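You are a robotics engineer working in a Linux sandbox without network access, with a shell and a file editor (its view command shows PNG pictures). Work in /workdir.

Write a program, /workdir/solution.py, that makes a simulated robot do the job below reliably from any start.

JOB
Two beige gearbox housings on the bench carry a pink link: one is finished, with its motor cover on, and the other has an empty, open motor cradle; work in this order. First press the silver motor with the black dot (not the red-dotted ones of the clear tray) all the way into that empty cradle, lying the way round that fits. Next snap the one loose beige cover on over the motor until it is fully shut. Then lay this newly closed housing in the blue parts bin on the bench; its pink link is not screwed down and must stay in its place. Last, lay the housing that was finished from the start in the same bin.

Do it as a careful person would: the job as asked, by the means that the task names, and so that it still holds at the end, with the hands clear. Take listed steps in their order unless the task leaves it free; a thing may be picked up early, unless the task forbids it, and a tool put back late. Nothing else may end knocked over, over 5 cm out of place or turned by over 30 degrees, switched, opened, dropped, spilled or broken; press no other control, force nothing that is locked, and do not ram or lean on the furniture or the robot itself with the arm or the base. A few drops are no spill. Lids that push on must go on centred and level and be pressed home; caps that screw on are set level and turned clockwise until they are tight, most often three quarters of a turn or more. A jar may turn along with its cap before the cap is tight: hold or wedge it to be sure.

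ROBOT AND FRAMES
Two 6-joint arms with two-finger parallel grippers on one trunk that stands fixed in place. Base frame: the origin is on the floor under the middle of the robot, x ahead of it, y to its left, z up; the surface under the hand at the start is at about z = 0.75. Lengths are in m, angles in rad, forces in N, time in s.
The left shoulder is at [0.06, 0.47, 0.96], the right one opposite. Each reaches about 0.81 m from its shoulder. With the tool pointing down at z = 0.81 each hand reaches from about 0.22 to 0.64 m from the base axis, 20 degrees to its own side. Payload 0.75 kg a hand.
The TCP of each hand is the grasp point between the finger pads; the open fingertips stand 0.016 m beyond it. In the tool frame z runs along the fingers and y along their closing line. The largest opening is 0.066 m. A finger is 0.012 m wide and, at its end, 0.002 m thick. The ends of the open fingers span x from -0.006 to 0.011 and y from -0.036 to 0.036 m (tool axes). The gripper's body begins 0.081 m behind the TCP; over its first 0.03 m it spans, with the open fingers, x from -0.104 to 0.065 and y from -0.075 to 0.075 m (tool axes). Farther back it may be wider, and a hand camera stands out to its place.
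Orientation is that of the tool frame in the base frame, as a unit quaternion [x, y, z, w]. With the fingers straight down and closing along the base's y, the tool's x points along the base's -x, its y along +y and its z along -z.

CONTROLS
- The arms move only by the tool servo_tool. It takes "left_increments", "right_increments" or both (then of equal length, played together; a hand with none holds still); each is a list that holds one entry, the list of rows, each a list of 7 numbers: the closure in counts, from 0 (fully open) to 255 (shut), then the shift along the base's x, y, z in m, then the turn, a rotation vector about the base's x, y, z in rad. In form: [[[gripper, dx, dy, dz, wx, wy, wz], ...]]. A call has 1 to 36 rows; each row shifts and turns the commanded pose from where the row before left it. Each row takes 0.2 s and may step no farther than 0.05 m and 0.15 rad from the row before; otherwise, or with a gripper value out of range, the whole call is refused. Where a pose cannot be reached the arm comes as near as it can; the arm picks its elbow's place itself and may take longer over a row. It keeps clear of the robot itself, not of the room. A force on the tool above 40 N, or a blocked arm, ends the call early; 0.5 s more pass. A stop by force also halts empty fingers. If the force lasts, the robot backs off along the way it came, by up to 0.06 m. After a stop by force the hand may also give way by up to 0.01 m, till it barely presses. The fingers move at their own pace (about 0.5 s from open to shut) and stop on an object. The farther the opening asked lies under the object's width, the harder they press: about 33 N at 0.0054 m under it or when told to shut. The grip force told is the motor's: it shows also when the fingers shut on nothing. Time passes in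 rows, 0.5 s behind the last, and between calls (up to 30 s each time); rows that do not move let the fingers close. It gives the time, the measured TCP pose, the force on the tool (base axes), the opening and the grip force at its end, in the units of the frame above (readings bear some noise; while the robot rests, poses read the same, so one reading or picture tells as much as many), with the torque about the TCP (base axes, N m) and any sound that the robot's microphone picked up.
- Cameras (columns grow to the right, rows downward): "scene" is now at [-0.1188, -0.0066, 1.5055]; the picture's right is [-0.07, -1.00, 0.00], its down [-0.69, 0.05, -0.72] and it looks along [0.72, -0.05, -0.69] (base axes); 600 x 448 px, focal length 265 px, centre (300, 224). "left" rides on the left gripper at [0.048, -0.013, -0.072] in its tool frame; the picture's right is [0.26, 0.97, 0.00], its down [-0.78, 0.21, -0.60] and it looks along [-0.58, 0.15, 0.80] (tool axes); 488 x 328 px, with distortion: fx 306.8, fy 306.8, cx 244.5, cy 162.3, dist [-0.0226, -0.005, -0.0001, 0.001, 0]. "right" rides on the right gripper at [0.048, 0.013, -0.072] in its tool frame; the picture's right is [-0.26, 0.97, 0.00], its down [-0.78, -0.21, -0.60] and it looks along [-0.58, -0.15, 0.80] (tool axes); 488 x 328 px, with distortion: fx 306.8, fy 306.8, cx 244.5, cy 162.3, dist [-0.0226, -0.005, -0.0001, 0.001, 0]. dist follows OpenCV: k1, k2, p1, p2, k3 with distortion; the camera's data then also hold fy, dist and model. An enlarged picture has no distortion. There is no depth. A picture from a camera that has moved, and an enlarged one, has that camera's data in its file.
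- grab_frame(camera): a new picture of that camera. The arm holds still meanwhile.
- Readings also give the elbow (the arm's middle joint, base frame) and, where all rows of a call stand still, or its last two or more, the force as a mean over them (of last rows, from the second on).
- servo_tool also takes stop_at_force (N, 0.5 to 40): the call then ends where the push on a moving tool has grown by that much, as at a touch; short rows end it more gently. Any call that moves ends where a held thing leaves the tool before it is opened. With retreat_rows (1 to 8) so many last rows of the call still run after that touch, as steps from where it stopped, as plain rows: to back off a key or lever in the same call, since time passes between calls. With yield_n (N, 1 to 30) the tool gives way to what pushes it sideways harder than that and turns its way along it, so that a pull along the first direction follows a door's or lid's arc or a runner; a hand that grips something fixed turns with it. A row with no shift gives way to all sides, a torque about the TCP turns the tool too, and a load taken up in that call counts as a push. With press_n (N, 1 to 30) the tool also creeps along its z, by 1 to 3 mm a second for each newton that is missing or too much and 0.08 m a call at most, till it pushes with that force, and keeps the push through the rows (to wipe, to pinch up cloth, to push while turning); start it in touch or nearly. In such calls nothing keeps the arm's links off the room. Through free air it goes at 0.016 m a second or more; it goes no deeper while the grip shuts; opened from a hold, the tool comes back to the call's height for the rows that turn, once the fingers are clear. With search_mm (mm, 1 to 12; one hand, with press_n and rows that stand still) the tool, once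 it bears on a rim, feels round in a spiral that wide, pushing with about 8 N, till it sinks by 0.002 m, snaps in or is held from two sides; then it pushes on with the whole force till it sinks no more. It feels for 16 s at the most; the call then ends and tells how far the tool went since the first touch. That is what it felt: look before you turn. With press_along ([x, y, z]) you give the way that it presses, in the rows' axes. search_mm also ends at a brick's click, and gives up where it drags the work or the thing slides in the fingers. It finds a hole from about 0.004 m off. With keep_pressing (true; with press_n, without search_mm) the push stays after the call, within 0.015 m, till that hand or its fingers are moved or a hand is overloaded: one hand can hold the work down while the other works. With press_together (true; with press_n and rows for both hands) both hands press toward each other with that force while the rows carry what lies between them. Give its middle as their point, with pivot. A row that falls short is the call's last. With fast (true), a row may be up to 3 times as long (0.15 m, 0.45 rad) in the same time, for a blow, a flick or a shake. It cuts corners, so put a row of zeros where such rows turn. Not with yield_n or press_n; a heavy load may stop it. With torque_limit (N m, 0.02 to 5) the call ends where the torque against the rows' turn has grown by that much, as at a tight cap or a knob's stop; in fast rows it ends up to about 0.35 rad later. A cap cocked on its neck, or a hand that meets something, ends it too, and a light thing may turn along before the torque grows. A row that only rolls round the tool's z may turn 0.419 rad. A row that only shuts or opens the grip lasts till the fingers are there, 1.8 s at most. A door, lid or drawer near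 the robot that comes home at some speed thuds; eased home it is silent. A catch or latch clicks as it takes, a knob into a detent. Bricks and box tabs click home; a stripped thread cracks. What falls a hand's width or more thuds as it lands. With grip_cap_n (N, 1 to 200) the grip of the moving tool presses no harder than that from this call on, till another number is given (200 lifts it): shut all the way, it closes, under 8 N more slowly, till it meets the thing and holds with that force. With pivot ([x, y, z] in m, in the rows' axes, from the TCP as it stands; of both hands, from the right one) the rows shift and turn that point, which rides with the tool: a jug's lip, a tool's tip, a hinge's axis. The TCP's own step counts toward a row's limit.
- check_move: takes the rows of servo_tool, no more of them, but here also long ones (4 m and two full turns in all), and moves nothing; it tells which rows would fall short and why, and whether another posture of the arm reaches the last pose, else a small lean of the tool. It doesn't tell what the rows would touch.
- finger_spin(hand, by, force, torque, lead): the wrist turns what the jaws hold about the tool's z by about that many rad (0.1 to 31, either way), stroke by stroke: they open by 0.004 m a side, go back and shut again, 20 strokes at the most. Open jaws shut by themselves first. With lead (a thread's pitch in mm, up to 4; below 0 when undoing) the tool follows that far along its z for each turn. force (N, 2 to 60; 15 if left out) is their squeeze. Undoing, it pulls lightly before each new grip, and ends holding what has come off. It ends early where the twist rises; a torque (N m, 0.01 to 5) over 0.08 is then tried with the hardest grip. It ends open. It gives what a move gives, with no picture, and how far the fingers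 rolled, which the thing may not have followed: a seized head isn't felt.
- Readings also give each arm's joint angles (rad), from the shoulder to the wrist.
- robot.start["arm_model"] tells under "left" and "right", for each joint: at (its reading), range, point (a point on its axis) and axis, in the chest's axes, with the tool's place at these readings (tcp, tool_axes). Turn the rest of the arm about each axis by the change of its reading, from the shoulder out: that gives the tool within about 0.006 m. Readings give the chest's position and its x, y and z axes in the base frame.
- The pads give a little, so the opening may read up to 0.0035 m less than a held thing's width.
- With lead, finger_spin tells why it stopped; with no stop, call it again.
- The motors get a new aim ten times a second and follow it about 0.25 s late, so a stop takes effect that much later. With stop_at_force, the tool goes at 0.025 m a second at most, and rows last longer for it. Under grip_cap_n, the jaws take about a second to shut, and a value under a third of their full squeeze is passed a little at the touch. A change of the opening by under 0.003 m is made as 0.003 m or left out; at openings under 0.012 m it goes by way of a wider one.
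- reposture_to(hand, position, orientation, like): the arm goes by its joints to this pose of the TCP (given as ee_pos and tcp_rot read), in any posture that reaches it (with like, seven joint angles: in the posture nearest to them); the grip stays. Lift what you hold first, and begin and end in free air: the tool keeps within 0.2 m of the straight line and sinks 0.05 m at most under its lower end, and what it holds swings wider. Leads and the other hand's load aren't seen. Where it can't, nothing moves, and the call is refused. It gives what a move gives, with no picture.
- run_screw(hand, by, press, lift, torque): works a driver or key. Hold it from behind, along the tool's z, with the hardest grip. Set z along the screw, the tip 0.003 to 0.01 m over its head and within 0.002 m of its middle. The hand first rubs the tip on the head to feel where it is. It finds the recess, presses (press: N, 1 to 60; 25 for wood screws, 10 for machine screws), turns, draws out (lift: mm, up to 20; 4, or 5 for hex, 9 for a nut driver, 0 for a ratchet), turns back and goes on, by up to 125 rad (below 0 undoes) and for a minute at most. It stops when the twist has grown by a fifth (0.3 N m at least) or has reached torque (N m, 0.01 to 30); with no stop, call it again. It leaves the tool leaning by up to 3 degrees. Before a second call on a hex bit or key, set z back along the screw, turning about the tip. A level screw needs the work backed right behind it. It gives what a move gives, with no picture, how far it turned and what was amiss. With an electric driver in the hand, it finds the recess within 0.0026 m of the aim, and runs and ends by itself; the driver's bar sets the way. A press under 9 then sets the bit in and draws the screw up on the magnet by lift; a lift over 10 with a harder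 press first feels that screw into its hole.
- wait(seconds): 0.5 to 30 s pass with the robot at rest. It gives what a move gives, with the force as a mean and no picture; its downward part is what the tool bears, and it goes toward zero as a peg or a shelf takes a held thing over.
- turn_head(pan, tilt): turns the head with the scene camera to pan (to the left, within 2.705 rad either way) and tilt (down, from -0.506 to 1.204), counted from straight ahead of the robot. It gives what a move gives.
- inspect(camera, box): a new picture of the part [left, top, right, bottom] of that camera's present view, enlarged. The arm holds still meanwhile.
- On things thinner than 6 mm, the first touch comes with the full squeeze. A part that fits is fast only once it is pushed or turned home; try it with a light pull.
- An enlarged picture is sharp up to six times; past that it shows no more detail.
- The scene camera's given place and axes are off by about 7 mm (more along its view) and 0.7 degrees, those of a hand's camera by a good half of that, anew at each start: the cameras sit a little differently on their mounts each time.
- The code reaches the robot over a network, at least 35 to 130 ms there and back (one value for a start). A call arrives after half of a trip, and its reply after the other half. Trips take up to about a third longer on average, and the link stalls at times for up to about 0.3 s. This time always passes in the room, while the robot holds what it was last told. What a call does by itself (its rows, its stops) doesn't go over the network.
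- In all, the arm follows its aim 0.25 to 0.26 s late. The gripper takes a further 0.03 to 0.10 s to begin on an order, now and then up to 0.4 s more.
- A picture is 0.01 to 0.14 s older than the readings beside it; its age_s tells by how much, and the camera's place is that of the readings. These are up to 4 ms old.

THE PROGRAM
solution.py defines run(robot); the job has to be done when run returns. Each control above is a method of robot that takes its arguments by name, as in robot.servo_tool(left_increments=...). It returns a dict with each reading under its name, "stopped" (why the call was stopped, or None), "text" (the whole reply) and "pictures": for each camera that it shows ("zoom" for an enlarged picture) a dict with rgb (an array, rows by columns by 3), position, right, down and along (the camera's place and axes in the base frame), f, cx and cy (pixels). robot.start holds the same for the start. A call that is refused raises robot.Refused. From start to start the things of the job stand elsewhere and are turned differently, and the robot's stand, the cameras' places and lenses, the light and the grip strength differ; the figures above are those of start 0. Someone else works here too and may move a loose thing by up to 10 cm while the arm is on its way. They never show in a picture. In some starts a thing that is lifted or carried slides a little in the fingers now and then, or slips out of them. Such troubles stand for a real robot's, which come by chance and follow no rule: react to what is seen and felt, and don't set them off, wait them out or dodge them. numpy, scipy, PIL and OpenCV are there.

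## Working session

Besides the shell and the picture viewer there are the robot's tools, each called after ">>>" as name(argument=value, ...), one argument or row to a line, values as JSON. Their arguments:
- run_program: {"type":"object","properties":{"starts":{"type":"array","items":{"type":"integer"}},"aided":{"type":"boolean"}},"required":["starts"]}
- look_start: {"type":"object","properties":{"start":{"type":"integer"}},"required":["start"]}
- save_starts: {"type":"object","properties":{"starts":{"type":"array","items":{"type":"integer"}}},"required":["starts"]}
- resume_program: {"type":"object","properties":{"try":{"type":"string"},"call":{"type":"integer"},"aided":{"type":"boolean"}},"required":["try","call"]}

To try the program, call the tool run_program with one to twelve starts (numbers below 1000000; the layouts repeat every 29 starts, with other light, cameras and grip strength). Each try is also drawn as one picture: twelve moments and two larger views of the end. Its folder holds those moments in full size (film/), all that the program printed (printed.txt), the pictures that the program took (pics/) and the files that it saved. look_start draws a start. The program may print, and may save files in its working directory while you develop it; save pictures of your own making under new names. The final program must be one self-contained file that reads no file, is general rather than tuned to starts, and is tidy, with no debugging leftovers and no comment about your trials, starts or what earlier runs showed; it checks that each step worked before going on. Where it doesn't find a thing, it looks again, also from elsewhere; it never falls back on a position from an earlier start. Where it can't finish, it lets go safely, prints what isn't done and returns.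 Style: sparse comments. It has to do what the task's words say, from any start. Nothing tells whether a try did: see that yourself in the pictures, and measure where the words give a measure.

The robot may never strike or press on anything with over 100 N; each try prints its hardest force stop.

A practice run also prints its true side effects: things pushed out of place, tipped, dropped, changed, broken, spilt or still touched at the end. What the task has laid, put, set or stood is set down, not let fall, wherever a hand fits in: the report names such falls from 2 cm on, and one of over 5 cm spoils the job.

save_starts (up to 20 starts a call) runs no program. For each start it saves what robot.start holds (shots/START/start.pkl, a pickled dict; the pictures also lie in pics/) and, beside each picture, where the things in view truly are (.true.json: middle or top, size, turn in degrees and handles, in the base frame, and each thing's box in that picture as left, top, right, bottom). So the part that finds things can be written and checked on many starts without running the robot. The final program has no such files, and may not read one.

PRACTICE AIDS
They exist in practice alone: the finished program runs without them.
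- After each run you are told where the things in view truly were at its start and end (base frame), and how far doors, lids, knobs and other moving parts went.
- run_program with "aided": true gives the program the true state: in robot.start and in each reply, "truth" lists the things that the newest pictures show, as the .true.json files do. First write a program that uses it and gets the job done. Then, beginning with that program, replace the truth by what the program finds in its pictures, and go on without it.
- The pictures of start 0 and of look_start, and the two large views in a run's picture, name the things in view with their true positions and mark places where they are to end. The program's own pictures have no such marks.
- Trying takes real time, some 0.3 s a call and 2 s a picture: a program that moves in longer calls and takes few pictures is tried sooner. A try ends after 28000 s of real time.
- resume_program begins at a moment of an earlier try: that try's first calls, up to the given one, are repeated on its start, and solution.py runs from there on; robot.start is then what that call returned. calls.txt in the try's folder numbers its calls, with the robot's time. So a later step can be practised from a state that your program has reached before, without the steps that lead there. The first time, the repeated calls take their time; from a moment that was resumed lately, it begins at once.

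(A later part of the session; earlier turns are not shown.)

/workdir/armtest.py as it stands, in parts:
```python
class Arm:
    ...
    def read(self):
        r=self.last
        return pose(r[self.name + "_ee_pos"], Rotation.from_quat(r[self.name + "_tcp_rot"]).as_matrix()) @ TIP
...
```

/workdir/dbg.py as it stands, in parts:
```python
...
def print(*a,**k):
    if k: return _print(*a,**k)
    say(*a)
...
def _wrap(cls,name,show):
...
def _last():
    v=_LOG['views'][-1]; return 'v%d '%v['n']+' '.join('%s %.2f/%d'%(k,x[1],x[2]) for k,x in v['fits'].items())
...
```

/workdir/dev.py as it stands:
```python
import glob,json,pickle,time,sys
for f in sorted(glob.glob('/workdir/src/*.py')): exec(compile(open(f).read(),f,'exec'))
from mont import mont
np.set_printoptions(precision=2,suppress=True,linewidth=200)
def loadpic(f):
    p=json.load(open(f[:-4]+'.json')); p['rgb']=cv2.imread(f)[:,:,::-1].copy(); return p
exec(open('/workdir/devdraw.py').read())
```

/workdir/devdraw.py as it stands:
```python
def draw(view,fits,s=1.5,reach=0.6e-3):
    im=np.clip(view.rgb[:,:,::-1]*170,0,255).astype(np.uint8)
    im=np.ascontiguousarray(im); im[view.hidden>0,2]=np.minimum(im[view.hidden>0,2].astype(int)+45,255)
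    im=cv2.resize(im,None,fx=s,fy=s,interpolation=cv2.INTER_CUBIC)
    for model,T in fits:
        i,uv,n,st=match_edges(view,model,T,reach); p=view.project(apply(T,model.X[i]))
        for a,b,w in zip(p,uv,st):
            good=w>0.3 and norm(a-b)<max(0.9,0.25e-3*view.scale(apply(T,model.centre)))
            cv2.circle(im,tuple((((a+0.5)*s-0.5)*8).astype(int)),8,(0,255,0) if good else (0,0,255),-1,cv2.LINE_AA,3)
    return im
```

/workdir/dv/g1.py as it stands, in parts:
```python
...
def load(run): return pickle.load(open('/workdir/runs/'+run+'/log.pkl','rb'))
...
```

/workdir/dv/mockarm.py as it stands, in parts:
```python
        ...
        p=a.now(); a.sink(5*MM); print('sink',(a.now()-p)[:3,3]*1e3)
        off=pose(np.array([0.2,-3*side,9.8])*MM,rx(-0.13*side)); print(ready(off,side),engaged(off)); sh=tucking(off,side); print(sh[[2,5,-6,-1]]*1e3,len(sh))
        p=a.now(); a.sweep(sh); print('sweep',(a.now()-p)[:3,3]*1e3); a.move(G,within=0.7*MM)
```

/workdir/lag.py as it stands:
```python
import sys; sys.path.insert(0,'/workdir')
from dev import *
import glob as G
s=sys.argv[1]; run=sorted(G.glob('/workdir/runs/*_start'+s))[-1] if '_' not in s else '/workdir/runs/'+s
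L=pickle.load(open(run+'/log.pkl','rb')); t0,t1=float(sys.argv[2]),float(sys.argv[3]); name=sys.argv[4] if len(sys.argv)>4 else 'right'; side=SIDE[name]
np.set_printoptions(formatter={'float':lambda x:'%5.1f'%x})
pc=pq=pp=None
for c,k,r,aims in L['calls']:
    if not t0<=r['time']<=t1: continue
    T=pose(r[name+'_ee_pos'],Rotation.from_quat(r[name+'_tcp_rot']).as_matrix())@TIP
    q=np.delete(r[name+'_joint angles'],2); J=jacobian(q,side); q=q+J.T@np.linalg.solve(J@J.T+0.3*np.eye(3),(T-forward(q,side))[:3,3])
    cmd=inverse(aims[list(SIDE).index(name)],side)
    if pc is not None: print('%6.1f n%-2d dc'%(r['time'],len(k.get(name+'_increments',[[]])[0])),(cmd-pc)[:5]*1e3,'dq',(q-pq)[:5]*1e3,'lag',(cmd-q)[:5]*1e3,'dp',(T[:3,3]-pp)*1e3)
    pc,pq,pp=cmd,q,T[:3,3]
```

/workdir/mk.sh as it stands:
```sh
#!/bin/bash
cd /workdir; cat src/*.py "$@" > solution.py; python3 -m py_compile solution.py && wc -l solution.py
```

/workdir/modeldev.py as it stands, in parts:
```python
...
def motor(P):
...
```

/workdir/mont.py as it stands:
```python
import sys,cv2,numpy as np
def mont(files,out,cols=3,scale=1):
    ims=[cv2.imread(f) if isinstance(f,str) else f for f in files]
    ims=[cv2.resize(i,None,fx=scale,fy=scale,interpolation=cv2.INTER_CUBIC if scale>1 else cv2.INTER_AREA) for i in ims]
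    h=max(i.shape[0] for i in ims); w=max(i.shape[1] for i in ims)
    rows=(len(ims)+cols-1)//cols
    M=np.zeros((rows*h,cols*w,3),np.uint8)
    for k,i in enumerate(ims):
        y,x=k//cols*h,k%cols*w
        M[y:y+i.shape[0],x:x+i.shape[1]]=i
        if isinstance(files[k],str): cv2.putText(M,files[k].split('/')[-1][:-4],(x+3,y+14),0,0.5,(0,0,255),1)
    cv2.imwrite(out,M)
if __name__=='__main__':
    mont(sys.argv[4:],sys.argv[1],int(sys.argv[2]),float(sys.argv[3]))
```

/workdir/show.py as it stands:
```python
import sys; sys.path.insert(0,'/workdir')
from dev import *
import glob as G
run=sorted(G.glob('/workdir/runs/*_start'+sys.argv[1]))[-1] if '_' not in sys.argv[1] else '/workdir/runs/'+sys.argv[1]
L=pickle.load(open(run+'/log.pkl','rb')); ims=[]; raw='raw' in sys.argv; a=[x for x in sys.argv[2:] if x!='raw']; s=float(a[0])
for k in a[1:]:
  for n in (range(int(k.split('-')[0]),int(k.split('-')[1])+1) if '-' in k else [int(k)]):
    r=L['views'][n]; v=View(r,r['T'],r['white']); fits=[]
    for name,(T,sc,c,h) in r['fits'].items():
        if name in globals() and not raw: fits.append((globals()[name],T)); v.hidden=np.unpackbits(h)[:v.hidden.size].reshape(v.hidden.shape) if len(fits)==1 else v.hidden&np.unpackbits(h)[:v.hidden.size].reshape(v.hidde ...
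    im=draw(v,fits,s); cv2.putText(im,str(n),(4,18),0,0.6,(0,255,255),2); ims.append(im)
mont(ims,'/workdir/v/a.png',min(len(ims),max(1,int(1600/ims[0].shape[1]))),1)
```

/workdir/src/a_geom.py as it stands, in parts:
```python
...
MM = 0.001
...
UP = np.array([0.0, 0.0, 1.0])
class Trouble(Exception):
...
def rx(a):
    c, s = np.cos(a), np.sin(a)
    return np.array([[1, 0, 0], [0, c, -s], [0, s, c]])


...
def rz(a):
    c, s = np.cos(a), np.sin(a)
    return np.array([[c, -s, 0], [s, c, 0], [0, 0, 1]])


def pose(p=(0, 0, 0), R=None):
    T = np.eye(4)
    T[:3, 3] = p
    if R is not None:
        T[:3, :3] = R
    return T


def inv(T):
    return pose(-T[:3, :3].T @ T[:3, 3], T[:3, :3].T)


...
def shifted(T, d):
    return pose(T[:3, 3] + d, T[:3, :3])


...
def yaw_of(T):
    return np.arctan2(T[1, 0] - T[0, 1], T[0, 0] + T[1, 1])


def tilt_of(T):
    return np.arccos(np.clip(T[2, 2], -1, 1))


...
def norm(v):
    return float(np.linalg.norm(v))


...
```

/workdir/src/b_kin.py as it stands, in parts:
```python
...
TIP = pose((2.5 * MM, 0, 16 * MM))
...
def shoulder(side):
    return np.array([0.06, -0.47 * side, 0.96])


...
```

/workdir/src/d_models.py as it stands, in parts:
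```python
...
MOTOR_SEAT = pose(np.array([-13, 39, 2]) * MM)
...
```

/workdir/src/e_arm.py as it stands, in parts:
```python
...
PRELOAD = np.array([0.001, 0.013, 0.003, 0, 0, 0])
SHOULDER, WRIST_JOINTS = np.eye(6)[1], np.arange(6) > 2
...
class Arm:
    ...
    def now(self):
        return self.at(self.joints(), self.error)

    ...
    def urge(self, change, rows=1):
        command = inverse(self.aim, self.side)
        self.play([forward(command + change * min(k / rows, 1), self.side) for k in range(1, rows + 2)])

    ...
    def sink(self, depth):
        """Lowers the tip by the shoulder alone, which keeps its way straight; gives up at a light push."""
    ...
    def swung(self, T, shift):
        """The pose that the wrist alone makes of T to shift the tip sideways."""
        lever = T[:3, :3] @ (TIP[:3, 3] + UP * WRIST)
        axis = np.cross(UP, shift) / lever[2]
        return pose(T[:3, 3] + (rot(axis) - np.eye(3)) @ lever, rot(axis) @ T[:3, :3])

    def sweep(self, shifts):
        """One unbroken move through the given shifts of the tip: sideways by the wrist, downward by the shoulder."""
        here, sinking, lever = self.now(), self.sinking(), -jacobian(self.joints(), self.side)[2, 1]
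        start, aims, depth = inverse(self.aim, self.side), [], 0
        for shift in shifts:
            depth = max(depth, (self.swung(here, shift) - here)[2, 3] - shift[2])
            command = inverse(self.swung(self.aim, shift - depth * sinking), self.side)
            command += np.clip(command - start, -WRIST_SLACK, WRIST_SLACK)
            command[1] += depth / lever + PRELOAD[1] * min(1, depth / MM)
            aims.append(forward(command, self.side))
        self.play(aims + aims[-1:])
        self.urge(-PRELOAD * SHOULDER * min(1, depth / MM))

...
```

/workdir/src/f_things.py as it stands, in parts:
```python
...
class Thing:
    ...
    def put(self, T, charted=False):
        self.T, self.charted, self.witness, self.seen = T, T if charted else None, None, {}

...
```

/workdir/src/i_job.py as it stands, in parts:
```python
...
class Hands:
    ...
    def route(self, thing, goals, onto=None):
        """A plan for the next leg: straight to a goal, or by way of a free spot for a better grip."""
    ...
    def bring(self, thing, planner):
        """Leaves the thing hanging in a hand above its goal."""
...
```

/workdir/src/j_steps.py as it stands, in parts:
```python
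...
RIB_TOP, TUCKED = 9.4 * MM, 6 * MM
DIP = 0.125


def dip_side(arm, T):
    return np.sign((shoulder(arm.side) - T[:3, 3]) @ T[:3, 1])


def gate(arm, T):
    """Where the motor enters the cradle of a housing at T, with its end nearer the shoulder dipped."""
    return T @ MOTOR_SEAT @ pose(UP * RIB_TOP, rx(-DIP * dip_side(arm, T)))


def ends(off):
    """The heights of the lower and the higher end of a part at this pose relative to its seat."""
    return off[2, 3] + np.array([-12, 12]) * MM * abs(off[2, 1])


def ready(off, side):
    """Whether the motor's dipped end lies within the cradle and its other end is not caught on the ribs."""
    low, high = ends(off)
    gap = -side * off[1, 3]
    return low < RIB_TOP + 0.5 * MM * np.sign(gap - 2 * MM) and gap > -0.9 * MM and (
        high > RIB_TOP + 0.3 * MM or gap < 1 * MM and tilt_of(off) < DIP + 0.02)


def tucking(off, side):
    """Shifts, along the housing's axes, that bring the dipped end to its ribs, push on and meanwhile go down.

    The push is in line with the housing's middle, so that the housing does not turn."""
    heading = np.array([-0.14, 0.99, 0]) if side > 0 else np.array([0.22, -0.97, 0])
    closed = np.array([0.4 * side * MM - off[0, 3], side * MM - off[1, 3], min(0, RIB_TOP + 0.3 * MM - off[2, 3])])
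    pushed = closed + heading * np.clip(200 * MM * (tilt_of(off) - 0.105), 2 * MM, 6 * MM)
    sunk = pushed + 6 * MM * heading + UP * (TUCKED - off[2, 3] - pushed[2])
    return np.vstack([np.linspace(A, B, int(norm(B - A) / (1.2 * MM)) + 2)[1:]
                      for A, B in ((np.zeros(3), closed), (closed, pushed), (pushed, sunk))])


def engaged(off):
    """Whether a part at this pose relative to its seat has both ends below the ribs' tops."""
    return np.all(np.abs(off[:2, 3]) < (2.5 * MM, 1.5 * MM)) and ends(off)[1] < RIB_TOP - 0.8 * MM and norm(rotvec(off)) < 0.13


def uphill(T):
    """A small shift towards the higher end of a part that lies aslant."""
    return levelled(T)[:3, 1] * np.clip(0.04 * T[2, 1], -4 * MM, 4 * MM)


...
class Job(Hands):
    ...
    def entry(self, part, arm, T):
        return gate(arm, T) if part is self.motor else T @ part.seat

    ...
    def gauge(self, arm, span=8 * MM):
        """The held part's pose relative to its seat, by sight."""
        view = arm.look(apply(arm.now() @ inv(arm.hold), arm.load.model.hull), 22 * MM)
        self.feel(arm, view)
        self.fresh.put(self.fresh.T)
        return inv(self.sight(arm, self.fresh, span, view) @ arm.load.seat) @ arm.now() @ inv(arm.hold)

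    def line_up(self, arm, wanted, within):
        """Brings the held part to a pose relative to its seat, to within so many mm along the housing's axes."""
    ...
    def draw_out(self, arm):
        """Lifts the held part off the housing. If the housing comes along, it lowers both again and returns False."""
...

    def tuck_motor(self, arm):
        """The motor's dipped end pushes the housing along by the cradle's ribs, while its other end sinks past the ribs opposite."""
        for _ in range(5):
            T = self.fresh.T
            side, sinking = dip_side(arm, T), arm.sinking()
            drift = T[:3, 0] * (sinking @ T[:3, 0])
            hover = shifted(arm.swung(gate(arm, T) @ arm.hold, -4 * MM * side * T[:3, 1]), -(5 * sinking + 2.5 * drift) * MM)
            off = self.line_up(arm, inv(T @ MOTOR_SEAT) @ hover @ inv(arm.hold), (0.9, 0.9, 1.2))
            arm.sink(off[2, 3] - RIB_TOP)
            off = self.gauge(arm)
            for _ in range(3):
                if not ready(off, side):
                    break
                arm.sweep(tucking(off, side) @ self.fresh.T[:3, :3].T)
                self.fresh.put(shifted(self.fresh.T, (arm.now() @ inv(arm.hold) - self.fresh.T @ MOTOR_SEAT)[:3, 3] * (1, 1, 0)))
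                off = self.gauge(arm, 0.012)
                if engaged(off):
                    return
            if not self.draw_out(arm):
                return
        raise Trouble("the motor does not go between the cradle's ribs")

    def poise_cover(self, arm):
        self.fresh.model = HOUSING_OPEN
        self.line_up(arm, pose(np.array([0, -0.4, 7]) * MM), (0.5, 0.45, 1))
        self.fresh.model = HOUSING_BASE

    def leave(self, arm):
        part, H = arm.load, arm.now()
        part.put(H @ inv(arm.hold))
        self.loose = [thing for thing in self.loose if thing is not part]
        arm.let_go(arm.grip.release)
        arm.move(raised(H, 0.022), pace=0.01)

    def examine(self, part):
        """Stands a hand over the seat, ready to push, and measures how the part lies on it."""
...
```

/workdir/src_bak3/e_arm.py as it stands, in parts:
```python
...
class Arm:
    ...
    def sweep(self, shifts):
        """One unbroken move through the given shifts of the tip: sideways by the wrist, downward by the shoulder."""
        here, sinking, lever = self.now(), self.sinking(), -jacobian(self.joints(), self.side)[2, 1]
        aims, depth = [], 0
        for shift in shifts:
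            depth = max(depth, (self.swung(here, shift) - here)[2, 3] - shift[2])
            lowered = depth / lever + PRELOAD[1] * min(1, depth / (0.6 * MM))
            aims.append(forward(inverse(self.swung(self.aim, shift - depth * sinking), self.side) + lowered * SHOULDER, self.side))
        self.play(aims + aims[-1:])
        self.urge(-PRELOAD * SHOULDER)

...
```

View /workdir/v/a.png

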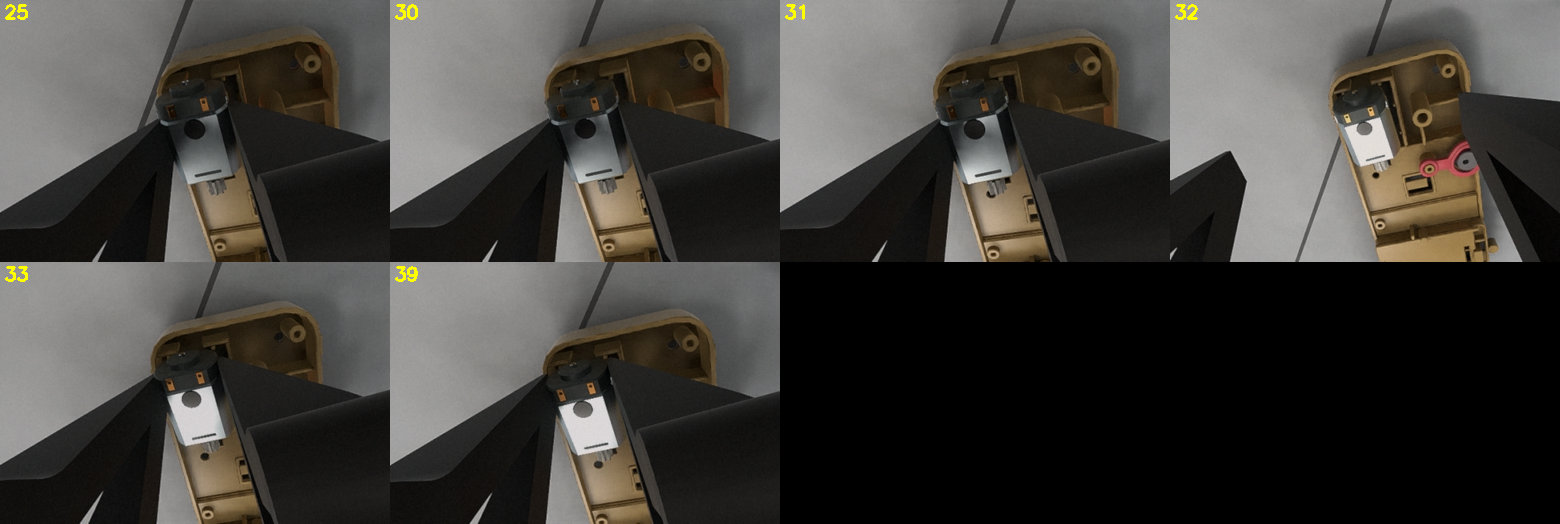

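```bash
cd /workdir; python3 show.py 66 1.0 38 39 40; python3 - <<'E'
from dev import *
L=pickle.load(open('/workdir/runs/033_start66/log.pkl','rb'))
for c,k,r,aims in L['calls']:
    if 189<=r['time']<=206 or 136<r['time']<156:
        T=pose(r['right_ee_pos'],Rotation.from_quat(r['right_tcp_rot']).as_matrix())@TIP
        print('%.1f'%r['time'],len(k['right_increments'][0]),(T[:3,3]*1e3).round(1),r['right_width'],r['right_force'],r.get('heard'))
for n in (33,36,39):
    v=L['views'][n]; print(n,{k:((x[0][:3,3]*1e3).round(1),np.degrees(tilt_of(x[0])).round(1),round(x[1],2)) for k,x in v['fits'].items()})
E
```

```text
136.2 4 [ 268.3 -291.1  815.1] 0.0596 [6.0, 3.3, -1.8] None
138.0 4 [ 280.5 -283.1  783. ] 0.0258 [-3.0, -3.2, -2.2] None
138.9 2 [ 281.4 -280.8  784.4] 0.0258 [-2.8, -2.9, -2.4] None
140.0 2 [ 281.2 -280.6  784.4] 0.0258 [3.8, 1.2, 0.1] None
141.0 2 [ 281.  -280.7  784.4] 0.0258 [5.3, 2.9, 0.1] None
141.9 2 [ 279.3 -281.8  783.7] 0.0258 [6.8, 3.9, 0.2] None
142.9 2 [ 279.3 -281.7  783.7] 0.0258 [-4.0, -3.6, -1.7] None
143.9 2 [ 280.1 -281.   784.5] 0.0258 [-6.1, -5.3, -1.6] None
144.8 2 [ 280.1 -280.9  784.6] 0.0258 [-0.1, -1.1, 0.5] None
147.0 7 [ 278.6 -282.3  767.4] 0.0258 [-6.2, -4.6, -2.6] None
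148.6 4 [ 279.4 -281.7  767.8] 0.0188 [-3.6, -3.2, -0.1] None
150.2 5 [ 279.7 -280.8  775.8] 0.0188 [0.9, 0.7, -5.1] None
151.9 5 [ 277.1 -283.   767.6] 0.0188 [0.0, -1.3, 3.4] None
152.9 2 [ 278.3 -282.1  767.6] 0.0227 [2.4, 0.7, -2.2] None
154.4 5 [ 277.6 -281.7  790. ] 0.0227 [0.7, 1.4, -1.3] None
155.6 3 [ 269.7 -284.3  816.5] 0.0596 [5.4, 3.8, -0.4] None
189.0 3 [ 268.8 -283.3  816.4] 0.0601 [3.0, 3.0, -2.1] None
190.7 4 [ 277.9 -279.6  783.1] 0.026 [2.9, 2.8, -0.2] None
191.7 2 [ 277.9 -279.6  783.2] 0.026 [-0.1, 0.3, -8.9] None
192.7 2 [ 278.6 -279.   784.2] 0.026 [10.0, 7.6, -7.1] None
193.6 2 [ 277.9 -279.3  784. ] 0.026 [3.7, 3.3, -2.4] None
194.6 2 [ 277.3 -279.6  784.1] 0.026 [-0.5, -0.2, -3.0] None
196.6 7 [ 275.  -281.7  766.6] 0.026 [-5.1, -3.4, -4.2] None
198.1 4 [ 275.5 -281.2  767.1] 0.0188 [-4.4, -2.1, 0.0] None
199.7 5 [ 276.8 -280.   776.3] 0.0188 [2.0, 3.0, -2.6] None
201.4 5 [ 273.4 -282.8  767.2] 0.0188 [0.8, 0.8, 2.0] None
202.6 2 [ 275.  -282.1  767. ] 0.0227 [1.1, 0.4, -0.4] None
204.2 5 [ 273.7 -281.4  790. ] 0.0227 [0.8, -0.3, -1.7] None
205.3 3 [ 268.9 -284.6  816. ] 0.0596 [1.1, -1.5, -2.0] None
33 {'HOUSING_OPEN': (array([ 306.7, -239.7,  757.4]), np.float64(0.8), np.float64(0.87))}
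36 {'HOUSING_OPEN': (array([ 305. , -236.6,  758.9]), np.float64(0.8), np.float64(0.85))}
39 {'HOUSING_OPEN': (array([ 302.8, -234.3,  759.6]), np.float64(0.4), np.float64(0.85))}
```

View /workdir/v/a.png

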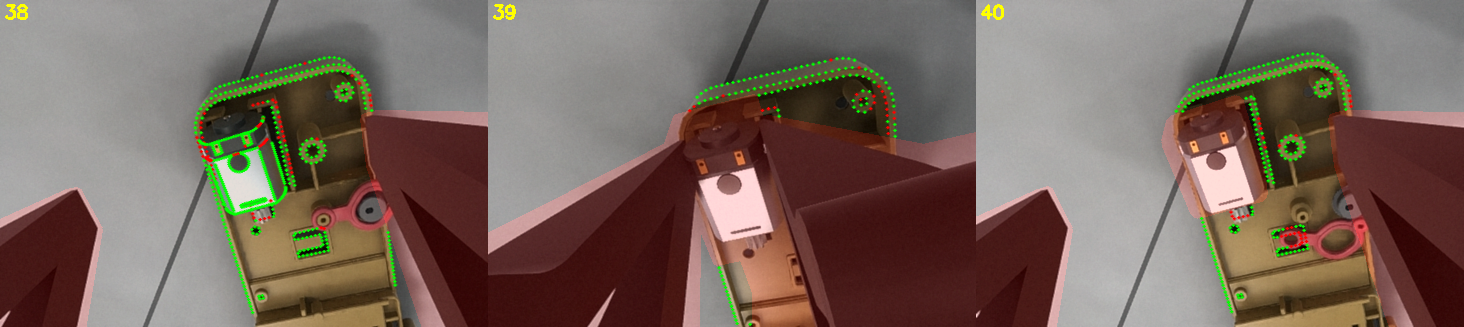

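```bash
cd /workdir; python3 lag.py 033_start66 102 111 | cut -c1-150; echo;python3 lag.py 033_start66 121 133 | cut -c1-150; echo; python3 lag.py 033_start60 150 158 | cut -c1-150;  echo; python3 lag.py 033_start62 210 218 | cut -c1-150; echo;  python3 lag.py 033_start64 174 182 | cut -c1-150
```

```text
 103.6 n4  dc [ -0.0  22.7   0.0  -0.0   0.0] dq [  0.1  10.5  -0.2   2.0  -1.9] lag [  6.8  22.1 -12.1  -9.3 -10.9] dp [ -1.4  -0.7  -2.9]
 104.5 n2  dc [  0.0   2.5   0.0   0.0   0.0] dq [ -0.1   5.6  -1.2  -0.1   0.3] lag [  6.9  18.9 -10.9  -9.2 -11.1] dp [ -0.7  -0.7  -1.9]
 105.5 n2  dc [  0.0 -13.0  -0.0  -0.0   0.0] dq [  0.0  -0.1  -0.2   5.0  -0.1] lag [  6.9   6.0 -10.7 -14.2 -11.1] dp [ -0.2   0.7   0.1]
 109.0 n14 dc [  0.0  26.0   0.0 -19.9  55.8] dq [ -0.1   1.5  -0.4 -23.0  50.9] lag [  7.0  30.4 -10.3 -11.1  -6.1] dp [ -7.3  -8.7   0.1]
 110.0 n2  dc [ -0.0 -13.0   0.0   0.0  -0.0] dq [ -0.1  -0.1  -0.5  -0.0   8.7] lag [  7.0  17.5  -9.8 -11.1 -14.8] dp [ -1.0  -0.8   0.0]

 122.2 n2  dc [  0.0   2.5   0.0  -0.0   0.0] dq [ -0.2   2.2  -0.1  -0.1  -0.1] lag [  8.5  25.0 -11.6 -13.3 -12.4] dp [  0.0  -0.3  -1.0]
 123.2 n2  dc [  0.0 -13.0  -0.0  -0.0   0.0] dq [ -1.5   1.6  -0.2  -0.8   2.0] lag [ 10.0  10.4 -11.4 -12.5 -14.5] dp [ -0.4  -0.5  -0.1]
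 127.1 n16 dc [  0.0  25.7   0.0  -8.4  66.5] dq [ -0.1   5.4  -0.6  -4.0  61.1] lag [ 10.1  30.6 -10.9 -16.8  -9.1] dp [-11.1  -8.7  -1.5]
 128.1 n2  dc [ -0.0 -13.0   0.0  -0.0   0.0] dq [  1.8  -0.0   0.0  -5.1   1.0] lag [  8.3  17.6 -10.9 -11.7 -10.1] dp [ -0.0  -0.5   0.0]
 131.0 n11 dc [  0.0  21.7   0.0  10.3  39.6] dq [ -1.7   4.9  -0.3  10.2  40.9] lag [ 10.0  34.4 -10.6 -11.6 -11.4] dp [ -8.3  -4.5  -0.6]
 132.0 n2  dc [  0.0 -13.0   0.0   0.0  -0.0] dq [ -0.0   0.0  -0.1   0.0   3.0] lag [ 10.0  21.4 -10.6 -11.6 -14.3] dp [ -0.5  -0.3   0.0]

 151.1 n2  dc [  0.0   2.1   0.0   0.0   0.0] dq [ -0.0   1.5   0.3  -0.0  -2.0] lag [  3.7  25.9  -4.9 -14.2 -25.6] dp [  0.0  -0.1  -1.0]
 152.1 n2  dc [  0.0   2.1   0.0   0.0   0.0] dq [  0.0   5.6  -0.3   0.0   3.0] lag [  3.7  22.5  -4.6 -14.2 -28.6] dp [ -0.9  -1.2  -1.7]
 153.1 n2  dc [  0.0 -13.0   0.0   0.0  -0.0] dq [  0.2  -0.1  -0.4  -1.9   3.8] lag [  3.5   9.6  -4.2 -12.2 -32.4] dp [ -0.1  -0.3   0.1]
 156.3 n12 dc [  0.0  23.0   0.0 -27.4  45.1] dq [  0.0  11.9  -1.7 -21.0  37.3] lag [  3.5  20.7  -2.6 -18.7 -24.6] dp [ -3.0 -10.0  -3.2]
 157.4 n2  dc [  0.0 -13.0   0.0  -0.0   0.0] dq [ -0.2  -0.3   1.4  -3.1  -2.3] lag [  3.7   8.0  -3.9 -15.6 -22.2] dp [  0.8  -0.1  -0.2]

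 211.5 n2  dc [  0.0   1.8   0.0   0.0   0.0] dq [ -0.1   5.4  -0.7  -0.1   3.8] lag [ -3.4  11.2   3.9   4.0 -33.4] dp [ -0.6  -1.1  -2.0]
 212.6 n2  dc [  0.0 -13.0   0.0   0.0  -0.0] dq [ -1.6   0.2   0.3   0.2  -1.9] lag [ -1.8  -2.0   3.6   3.8 -31.5] dp [  0.3  -0.2  -0.2]
 216.5 n15 dc [  0.0  13.8   0.0  47.1  62.3] dq [  0.2  -0.2   2.0  44.1  56.1] lag [ -2.0  12.0   1.6   6.9 -25.2] dp [-13.3  -6.4  -0.8]
 217.6 n2  dc [  0.0 -11.7   0.0  -0.0  -0.0] dq [  1.7  -0.1  -0.1  -0.1   8.0] lag [ -3.7   0.3   1.7   7.0 -33.2] dp [ -1.4  -0.9   0.1]

 175.5 n2  dc [  0.0   2.3   0.0   0.0  -0.0] dq [  0.1   4.9  -0.1   0.0  -0.0] lag [  6.4  22.1  -5.1 -18.8 -13.0] dp [ -0.7  -0.6  -1.6]
 176.5 n2  dc [ -0.0 -13.0   0.0  -0.0   0.0] dq [ -0.0   0.1  -0.1  -0.0   4.9] lag [  6.4   9.1  -5.0 -18.8 -18.0] dp [ -0.5  -0.8  -0.1]
 180.3 n15 dc [ -0.0  24.4   0.0 -54.9  60.1] dq [  2.0  11.1   0.1 -54.0  53.0] lag [  4.4  22.4  -5.1 -19.7 -10.9] dp [ -2.8 -14.8  -2.7]
 181.3 n2  dc [ -0.0 -13.0  -0.0   0.0   0.0] dq [  0.0   0.0  -0.0  -2.0   1.0] lag [  4.4   9.4  -5.0 -17.7 -11.9] dp [  0.1  -0.3   0.0]
```

```bash
cd /workdir; python3 - <<'E'
p='src/j_steps.py'; s=open(p).read()
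s=s.replace('DIP = 0.125','DIP = 0.14')
a=s.index('def ready(off'); b=s.index('def uphill')
s=s[:a]+'''def ready(off, side):
    """Whether the motor's dipped end lies within the cradle and its other end is clear of the ribs."""
    low, high = ends(off)
    return low < RIB_TOP + 0.5 * MM and high > RIB_TOP + 0.2 * MM and side * off[1, 3] < -1 * MM


def tucking(off, side, across):
    """Shifts, along the housing's axes, that bring the dipped end to its ribs, push on, go down and level the motor.

    The push is in line with the housing's middle, so that the housing does not turn."""
    heading = np.array([-0.24, 0.97, 0]) if side > 0 else np.array([0.33, -0.94, 0])
    ahead, top = np.array([0, side, 0]), min(RIB_TOP - 0.2 * MM, off[2, 3])
    marks = [off[:3, 3], np.array([across, 0.5 * side * MM, top])]
    marks.append(marks[-1] + 3.5 * MM * heading)
    marks.append(marks[-1] + 1.5 * MM * ahead + UP * (RIB_TOP - 2.4 * MM - top))
    marks.append(marks[-1] + 2.5 * MM * (ahead + heading) + UP * (TUCKED - marks[-1][2]))
    return np.vstack([np.linspace(A, B, int(norm((B - A) * (1, 1, 2.5)) / (1.2 * MM)) + 2)[1:]
                      for A, B in zip(marks, marks[1:])]) - marks[0]


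def engaged(off):
    """Whether a part at this pose relative to its seat lies between its guides."""
    return np.all(np.abs(off[:2, 3]) < 1.5 * MM) and off[2, 3] < 7.1 * MM and tilt_of(off) < 0.11 and abs(yaw_of(off)) < 0.035


'''+s[b:]
a=s.index('    def tuck_motor'); b=s.index('    def poise_cover')
s=s[:a]+'''    def tuck_motor(self, arm):
        """The motor's dipped end pushes the housing along by the cradle's ribs, while its other end sinks past the ribs opposite.

        Each new go allows for the sideways drift and the turn seen in the last."""
        side = dip_side(arm, self.fresh.T)
        across, turn = 0.5 * side * MM, -0.005 * side
        for _ in range(8):
            T, sinking = self.fresh.T, arm.sinking()
            drift = T[:3, 0] * (sinking @ T[:3, 0])
            hover = arm.swung(gate(side, T, across, turn) @ arm.hold, -4 * MM * side * T[:3, 1])
            hover = shifted(hover, -(5 * sinking + 2.5 * drift) * MM)
            off = self.line_up(arm, inv(T @ MOTOR_SEAT) @ hover @ inv(arm.hold), (0.9, 0.9, 1.2))
            arm.sink(off[2, 3] - RIB_TOP + 0.3 * MM)
            off = self.gauge(arm)
            if ready(off, side):
                arm.sweep(tucking(off, side, across) @ self.fresh.T[:3, :3].T)
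                self.fresh.put(shifted(self.fresh.T, (arm.now() @ inv(arm.hold) - self.fresh.T @ MOTOR_SEAT)[:3, 3] * (1, 1, 0)))
                off = self.gauge(arm, 0.012)
                across = np.clip(across - 0.6 * off[0, 3], -2 * MM, 2 * MM)
                turn = np.clip(turn - 0.4 * yaw_of(off), -0.02, 0.02)
            if engaged(off) or not self.draw_out(arm):
                return
        raise Trouble("the motor does not go between the cradle's ribs")

'''+s[b:]
s=s.replace('''def gate(arm, T):
    """Where the motor enters the cradle of a housing at T, with its end nearer the shoulder dipped."""
    return T @ MOTOR_SEAT @ pose(UP * RIB_TOP, rx(-DIP * dip_side(arm, T)))''','''def gate(side, T, across=0, turn=0):
    """Where the motor enters the cradle of a housing at T, with one end dipped."""
    return T @ MOTOR_SEAT @ pose((across, 0, RIB_TOP), rz(turn) @ rx(-DIP * side))''')
s=s.replace('''def dip_side(arm, T):
''','''def dip_side(arm, T):
    """The end of the cradle that is nearer the shoulder."""
''')
s=s.replace('return gate(arm, T) if','return gate(dip_side(arm, T), T) if')
open(p,'w').write(s)
p='src/e_arm.py'; s=open(p).read()
s=s.replace('PRELOAD[1] * min(1, depth / MM)\n','PRELOAD[1] * min(1, 0.7 + depth / MM)\n').replace('self.urge(-PRELOAD * SHOULDER * min(1, depth / MM))','self.urge(-PRELOAD * SHOULDER)')
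open(p,'w').write(s)
p='dv/mockarm.py'; s=open(p).read()
s=s.replace('tucking(off,side)','tucking(off,side,0)')
open(p,'w').write(s)
E
cat >> dbg.py <<'E'
_wrap(Job,'draw_out',lambda s,r,arm:f'{r} {_last()}')
E
cat > exp7.py <<'E'

_eng=engaged; _n=[0]
def engaged(off):
    r=_eng(off); _n[0]+=1; print('=====',r); return r and _n[0]>=7
def _probe(self):
    part=self.motor
    arm,_=self.bring(part,lambda: self.route(part,lambda arm:[self.entry(part,arm,self.fresh.T)],self.fresh))
    print('===== side',dip_side(arm,self.fresh.T),'hand tilt %.1f'%np.degrees(np.pi-tilt_of(arm.now())),'sinking',arm.sinking()@self.fresh.T[:3,:3])
    try: self.tuck_motor(arm)
    except Trouble:
        if _n[0]<6: raise
        raise SystemExit
    self.leave(arm); self.examine(part)
    raise SystemExit
Job.seat_motor=_probe
_run2=run
def run(robot):
    try: _run2(robot)
    except SystemExit: pass
E
python3 dv/mockarm.py; ./mk.sh dbg.py exp7.py
```

```text
[-0.16  0.1  -0.03]
sink [-1.44 -1.72 -4.87]
True False
[[-0.15  2.62 -0.45]
 [-0.76  5.76 -0.6 ]
 [-1.04  8.39 -2.8 ]
 [-1.64 13.32 -3.8 ]] 17
sweep [-1.29 14.14 -3.82]
sink [-1.37 -1.62 -4.59]
True False
[[ -0.15  -2.62  -0.45]
 [  0.57  -5.69  -0.6 ]
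 [  0.95  -8.29  -2.8 ]
 [  1.78 -13.14  -3.8 ]] 17
sweep [  1.46 -13.98  -3.77]
1898 solution.py
```

>>> run_program(
  starts=[66,14,5,3],
)

```text
start 66: the program ran to its end; ended at 246 s after 200 calls; force stops 0; side effects: suspect motor is still touched; picture: runs/034_start66/film.png
truly, at the start (base frame, m): black-dotted motor middle [0.29, -0.114, 0.757], turned 8.0 degrees; motor cradle of the housing with a loose link top [0.31, -0.258, 0.752], turned 130.0 degrees; housing with a loose link middle [0.328, -0.223, 0.761], turned 130.0 degrees; pin bin top [0.57, -0.06, 0.754], turned 90.0 degrees; closed motor housing middle [0.283, 0.198, 0.761], turned -27.0 degrees; motor cover middle [0.42, 0.05, 0.756], turned 90.0 degrees; crank link middle [0.302, 0.206, 0.767], turned -27.0 degrees; motor cover middle [0.299, 0.236, 0.767], turned -27.0 degrees; toy motor middle [0.285, 0.237, 0.759], turned -27.0 degrees; pin bin middle [0.57, -0.06, 0.787], turned 90.0 degrees; bare housing middle [0.561, 0.196, 0.761], turned 81.0 degrees; reject dish middle [0.54, -0.215, 0.762], turned 90.0 degrees; marker pen middle [0.61, -0.22, 0.759], turned 102.0 degrees; screw tray middle [0.615, 0.325, 0.758], turned 93.0 degrees
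truly, at the end (base frame, m): black-dotted motor middle [0.265, -0.309, 0.777], turned 128.0 degrees; motor cradle of the housing with a loose link top [0.261, -0.31, 0.752], turned 128.0 degrees; housing with a loose link middle [0.28, -0.276, 0.761], turned 128.0 degrees; pin bin top [0.57, -0.06, 0.754], turned 90.0 degrees; closed motor housing middle [0.283, 0.198, 0.761], turned -27.0 degrees; crank link middle [0.258, -0.275, 0.767], turned 128.0 degrees; motor cover middle [0.299, 0.236, 0.767], turned -27.0 degrees; toy motor middle [0.285, 0.237, 0.759], turned -27.0 degrees; reject dish middle [0.54, -0.215, 0.762], turned 90.0 degrees; crank link middle [0.302, 0.206, 0.767], turned -27.0 degrees; bare housing middle [0.559, 0.447, 0.761], turned 94.0 degrees; bare housing middle [0.564, 0.515, 0.761], turned 87.0 degrees; parts scale middle [0.595, -0.42, 0.759], turned 90.0 degrees; marker pen middle [0.61, -0.22, 0.759], turned 102.0 degrees; screw tray middle [0.615, 0.325, 0.758], turned 93.0 degrees; motor cover middle [0.42, 0.05, 0.756], turned 90.0 degrees
truly, parts that move: parts scale tare button slides from 0 (shut) to 2 (open) mm: -0 at the start, -0 to -0 on the way, -0 at the end

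start 14: the program ran to its end; ended at 268 s after 191 calls; force stops 0; side effects: none; picture: runs/034_start14/film.png
truly, at the start (base frame, m): black-dotted motor middle [0.406, -0.051, 0.757], turned -70.0 degrees; motor cradle of the housing with a loose link top [0.262, -0.051, 0.752], turned 18.0 degrees; housing with a loose link middle [0.288, -0.08, 0.761], turned 18.0 degrees; pin bin top [0.573, 0.022, 0.754], turned 179.0 degrees; closed motor housing middle [0.344, 0.238, 0.761], turned -97.0 degrees; motor cover middle [0.385, 0.236, 0.767], turned -97.0 degrees; crank link middle [0.358, 0.223, 0.767], turned -97.0 degrees; washer-head screw middle [0.359, 0.233, 0.766], turned -97.0 degrees; toy motor middle [0.381, 0.249, 0.759], turned -97.0 degrees; motor cover middle [0.42, 0.1, 0.756], turned 90.0 degrees; bare housing middle [0.561, 0.246, 0.761], turned 81.0 degrees; reject dish middle [0.54, -0.165, 0.762], turned 90.0 degrees; pin bin middle [0.573, 0.022, 0.787], turned 179.0 degrees; marker pen middle [0.61, -0.17, 0.759], turned 102.0 degrees; screw tray middle [0.615, 0.375, 0.758], turned 93.0 degrees; bare housing middle [0.559, 0.497, 0.761], turned 94.0 degrees
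truly, at the end (base frame, m): black-dotted motor middle [0.283, -0.12, 0.761], turned 25.0 degrees; motor cradle of the housing with a loose link top [0.283, -0.12, 0.752], turned 25.0 degrees; housing with a loose link middle [0.312, -0.147, 0.761], turned 25.0 degrees; pin bin top [0.573, 0.022, 0.754], turned 179.0 degrees; closed motor housing middle [0.344, 0.238, 0.761], turned -97.0 degrees; crank link middle [0.318, -0.125, 0.767], turned 27.0 degrees; reject dish middle [0.54, -0.165, 0.762], turned 90.0 degrees; motor cover middle [0.42, 0.1, 0.756], turned 90.0 degrees; washer-head screw middle [0.359, 0.233, 0.766], turned -97.0 degrees; toy motor middle [0.381, 0.249, 0.759], turned -97.0 degrees; motor cover middle [0.385, 0.236, 0.767], turned -97.0 degrees; crank link middle [0.358, 0.223, 0.767], turned -97.0 degrees; bare housing middle [0.559, 0.497, 0.761], turned 94.0 degrees; marker pen middle [0.61, -0.17, 0.759], turned 102.0 degrees; pin bin middle [0.573, 0.022, 0.787], turned 179.0 degrees; bare housing middle [0.564, 0.565, 0.761], turned 87.0 degrees

start 5: the program ran to its end; ended at 256 s after 198 calls; force stops 0; side effects: none; picture: runs/034_start5/film.png
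truly, at the start (base frame, m): black-dotted motor middle [0.321, 0.016, 0.757], turned 16.0 degrees; motor cradle of the housing with a loose link top [0.299, -0.184, 0.752], turned -132.0 degrees; housing with a loose link middle [0.262, -0.172, 0.761], turned -132.0 degrees; pin bin top [0.555, 0.052, 0.754], turned -169.0 degrees; closed motor housing middle [0.278, 0.245, 0.761], turned -62.0 degrees; motor cover middle [0.42, 0.1, 0.756], turned 90.0 degrees; motor cover middle [0.314, 0.267, 0.767], turned -62.0 degrees; pin bin middle [0.555, 0.052, 0.787], turned -169.0 degrees; bare housing middle [0.561, 0.246, 0.761], turned 81.0 degrees; crank link middle [0.265, -0.193, 0.767], turned -132.0 degrees; screw tray middle [0.615, 0.375, 0.758], turned 93.0 degrees; reject dish middle [0.54, -0.165, 0.762], turned 90.0 degrees; marker pen middle [0.61, -0.17, 0.759], turned 102.0 degrees; bare housing middle [0.559, 0.497, 0.761], turned 94.0 degrees
truly, at the end (base frame, m): black-dotted motor middle [0.351, -0.227, 0.761], turned -136.0 degrees; motor cradle of the housing with a loose link top [0.351, -0.227, 0.752], turned -135.0 degrees; housing with a loose link middle [0.315, -0.212, 0.761], turned -135.0 degrees; pin bin top [0.555, 0.052, 0.754], turned -169.0 degrees; closed motor housing middle [0.278, 0.245, 0.761], turned -62.0 degrees; crank link middle [0.316, -0.233, 0.767], turned -135.0 degrees; reject dish middle [0.54, -0.165, 0.762], turned 90.0 degrees; motor cover middle [0.314, 0.267, 0.767], turned -62.0 degrees; marker pen middle [0.61, -0.17, 0.759], turned 102.0 degrees; parts scale middle [0.595, -0.37, 0.759], turned 90.0 degrees; bare housing middle [0.559, 0.497, 0.761], turned 94.0 degrees; bare housing middle [0.564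, 0.565, 0.761], turned 87.0 degrees; motor cover middle [0.42, 0.1, 0.756], turned 90.0 degrees; pin bin middle [0.555, 0.052, 0.787], turned -169.0 degrees; toy motor middle [0.727, -0.194, 0.772], turned 91.0 degrees; toy motor middle [0.726, -0.169, 0.772], turned 92.0 degrees
truly, parts that move: parts scale tare button slides from 0 (shut) to 2 (open) mm: -0 at the start, -0 to -0 on the way, -0 at the end

start 3: the program ran to its end; ended at 278 s after 221 calls; force stops 0; side effects: none; picture: runs/034_start3/film.png
truly, at the start (base frame, m): black-dotted motor middle [0.428, -0.084, 0.757], turned -148.0 degrees; motor cradle of the housing with a loose link top [0.339, -0.127, 0.752], turned -11.0 degrees; housing with a loose link middle [0.348, -0.165, 0.761], turned -11.0 degrees; pin bin top [0.57, -0.06, 0.754], turned 90.0 degrees; closed motor housing middle [0.292, 0.073, 0.761], turned 27.0 degrees; motor cover middle [0.27, 0.109, 0.767], turned 27.0 degrees; washer-head screw middle [0.288, 0.089, 0.766], turned 27.0 degrees; crank link middle [0.296, 0.094, 0.767], turned 27.0 degrees; toy motor middle [0.261, 0.098, 0.759], turned 27.0 degrees; crank link middle [0.364, -0.152, 0.767], turned -11.0 degrees; motor cover middle [0.42, 0.05, 0.756], turned 90.0 degrees; reject dish middle [0.54, -0.215, 0.762], turned 90.0 degrees; pin bin middle [0.57, -0.06, 0.787], turned 90.0 degrees; bare housing middle [0.561, 0.196, 0.761], turned 81.0 degrees; marker pen middle [0.61, -0.22, 0.759], turned 102.0 degrees
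truly, at the end (base frame, m): black-dotted motor middle [0.327, -0.202, 0.761], turned -2.0 degrees; motor cradle of the housing with a loose link top [0.327, -0.202, 0.752], turned -3.0 degrees; housing with a loose link middle [0.341, -0.238, 0.761], turned -3.0 degrees; pin bin top [0.57, -0.06, 0.754], turned 90.0 degrees; closed motor housing middle [0.292, 0.073, 0.761], turned 27.0 degrees; crank link middle [0.356, -0.223, 0.767], turned -4.0 degrees; reject dish middle [0.54, -0.215, 0.762], turned 90.0 degrees; motor cover middle [0.42, 0.05, 0.756], turned 90.0 degrees; marker pen middle [0.61, -0.22, 0.759], turned 102.0 degrees; pin bin middle [0.57, -0.06, 0.787], turned 90.0 degrees; washer-head screw middle [0.288, 0.089, 0.766], turned 27.0 degrees; bare housing middle [0.559, 0.448, 0.761], turned 94.0 degrees; crank link middle [0.296, 0.094, 0.767], turned 27.0 degrees; bare housing middle [0.564, 0.515, 0.761], turned 87.0 degrees; toy motor middle [0.261, 0.098, 0.759], turned 27.0 degrees; motor cover middle [0.27, 0.109, 0.767], turned 27.0 degrees
truly, parts that move: parts scale tare button slides from 0 (shut) to 2 (open) mm: -0 at the start, -0 to -0 on the way, -0 at the end
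```

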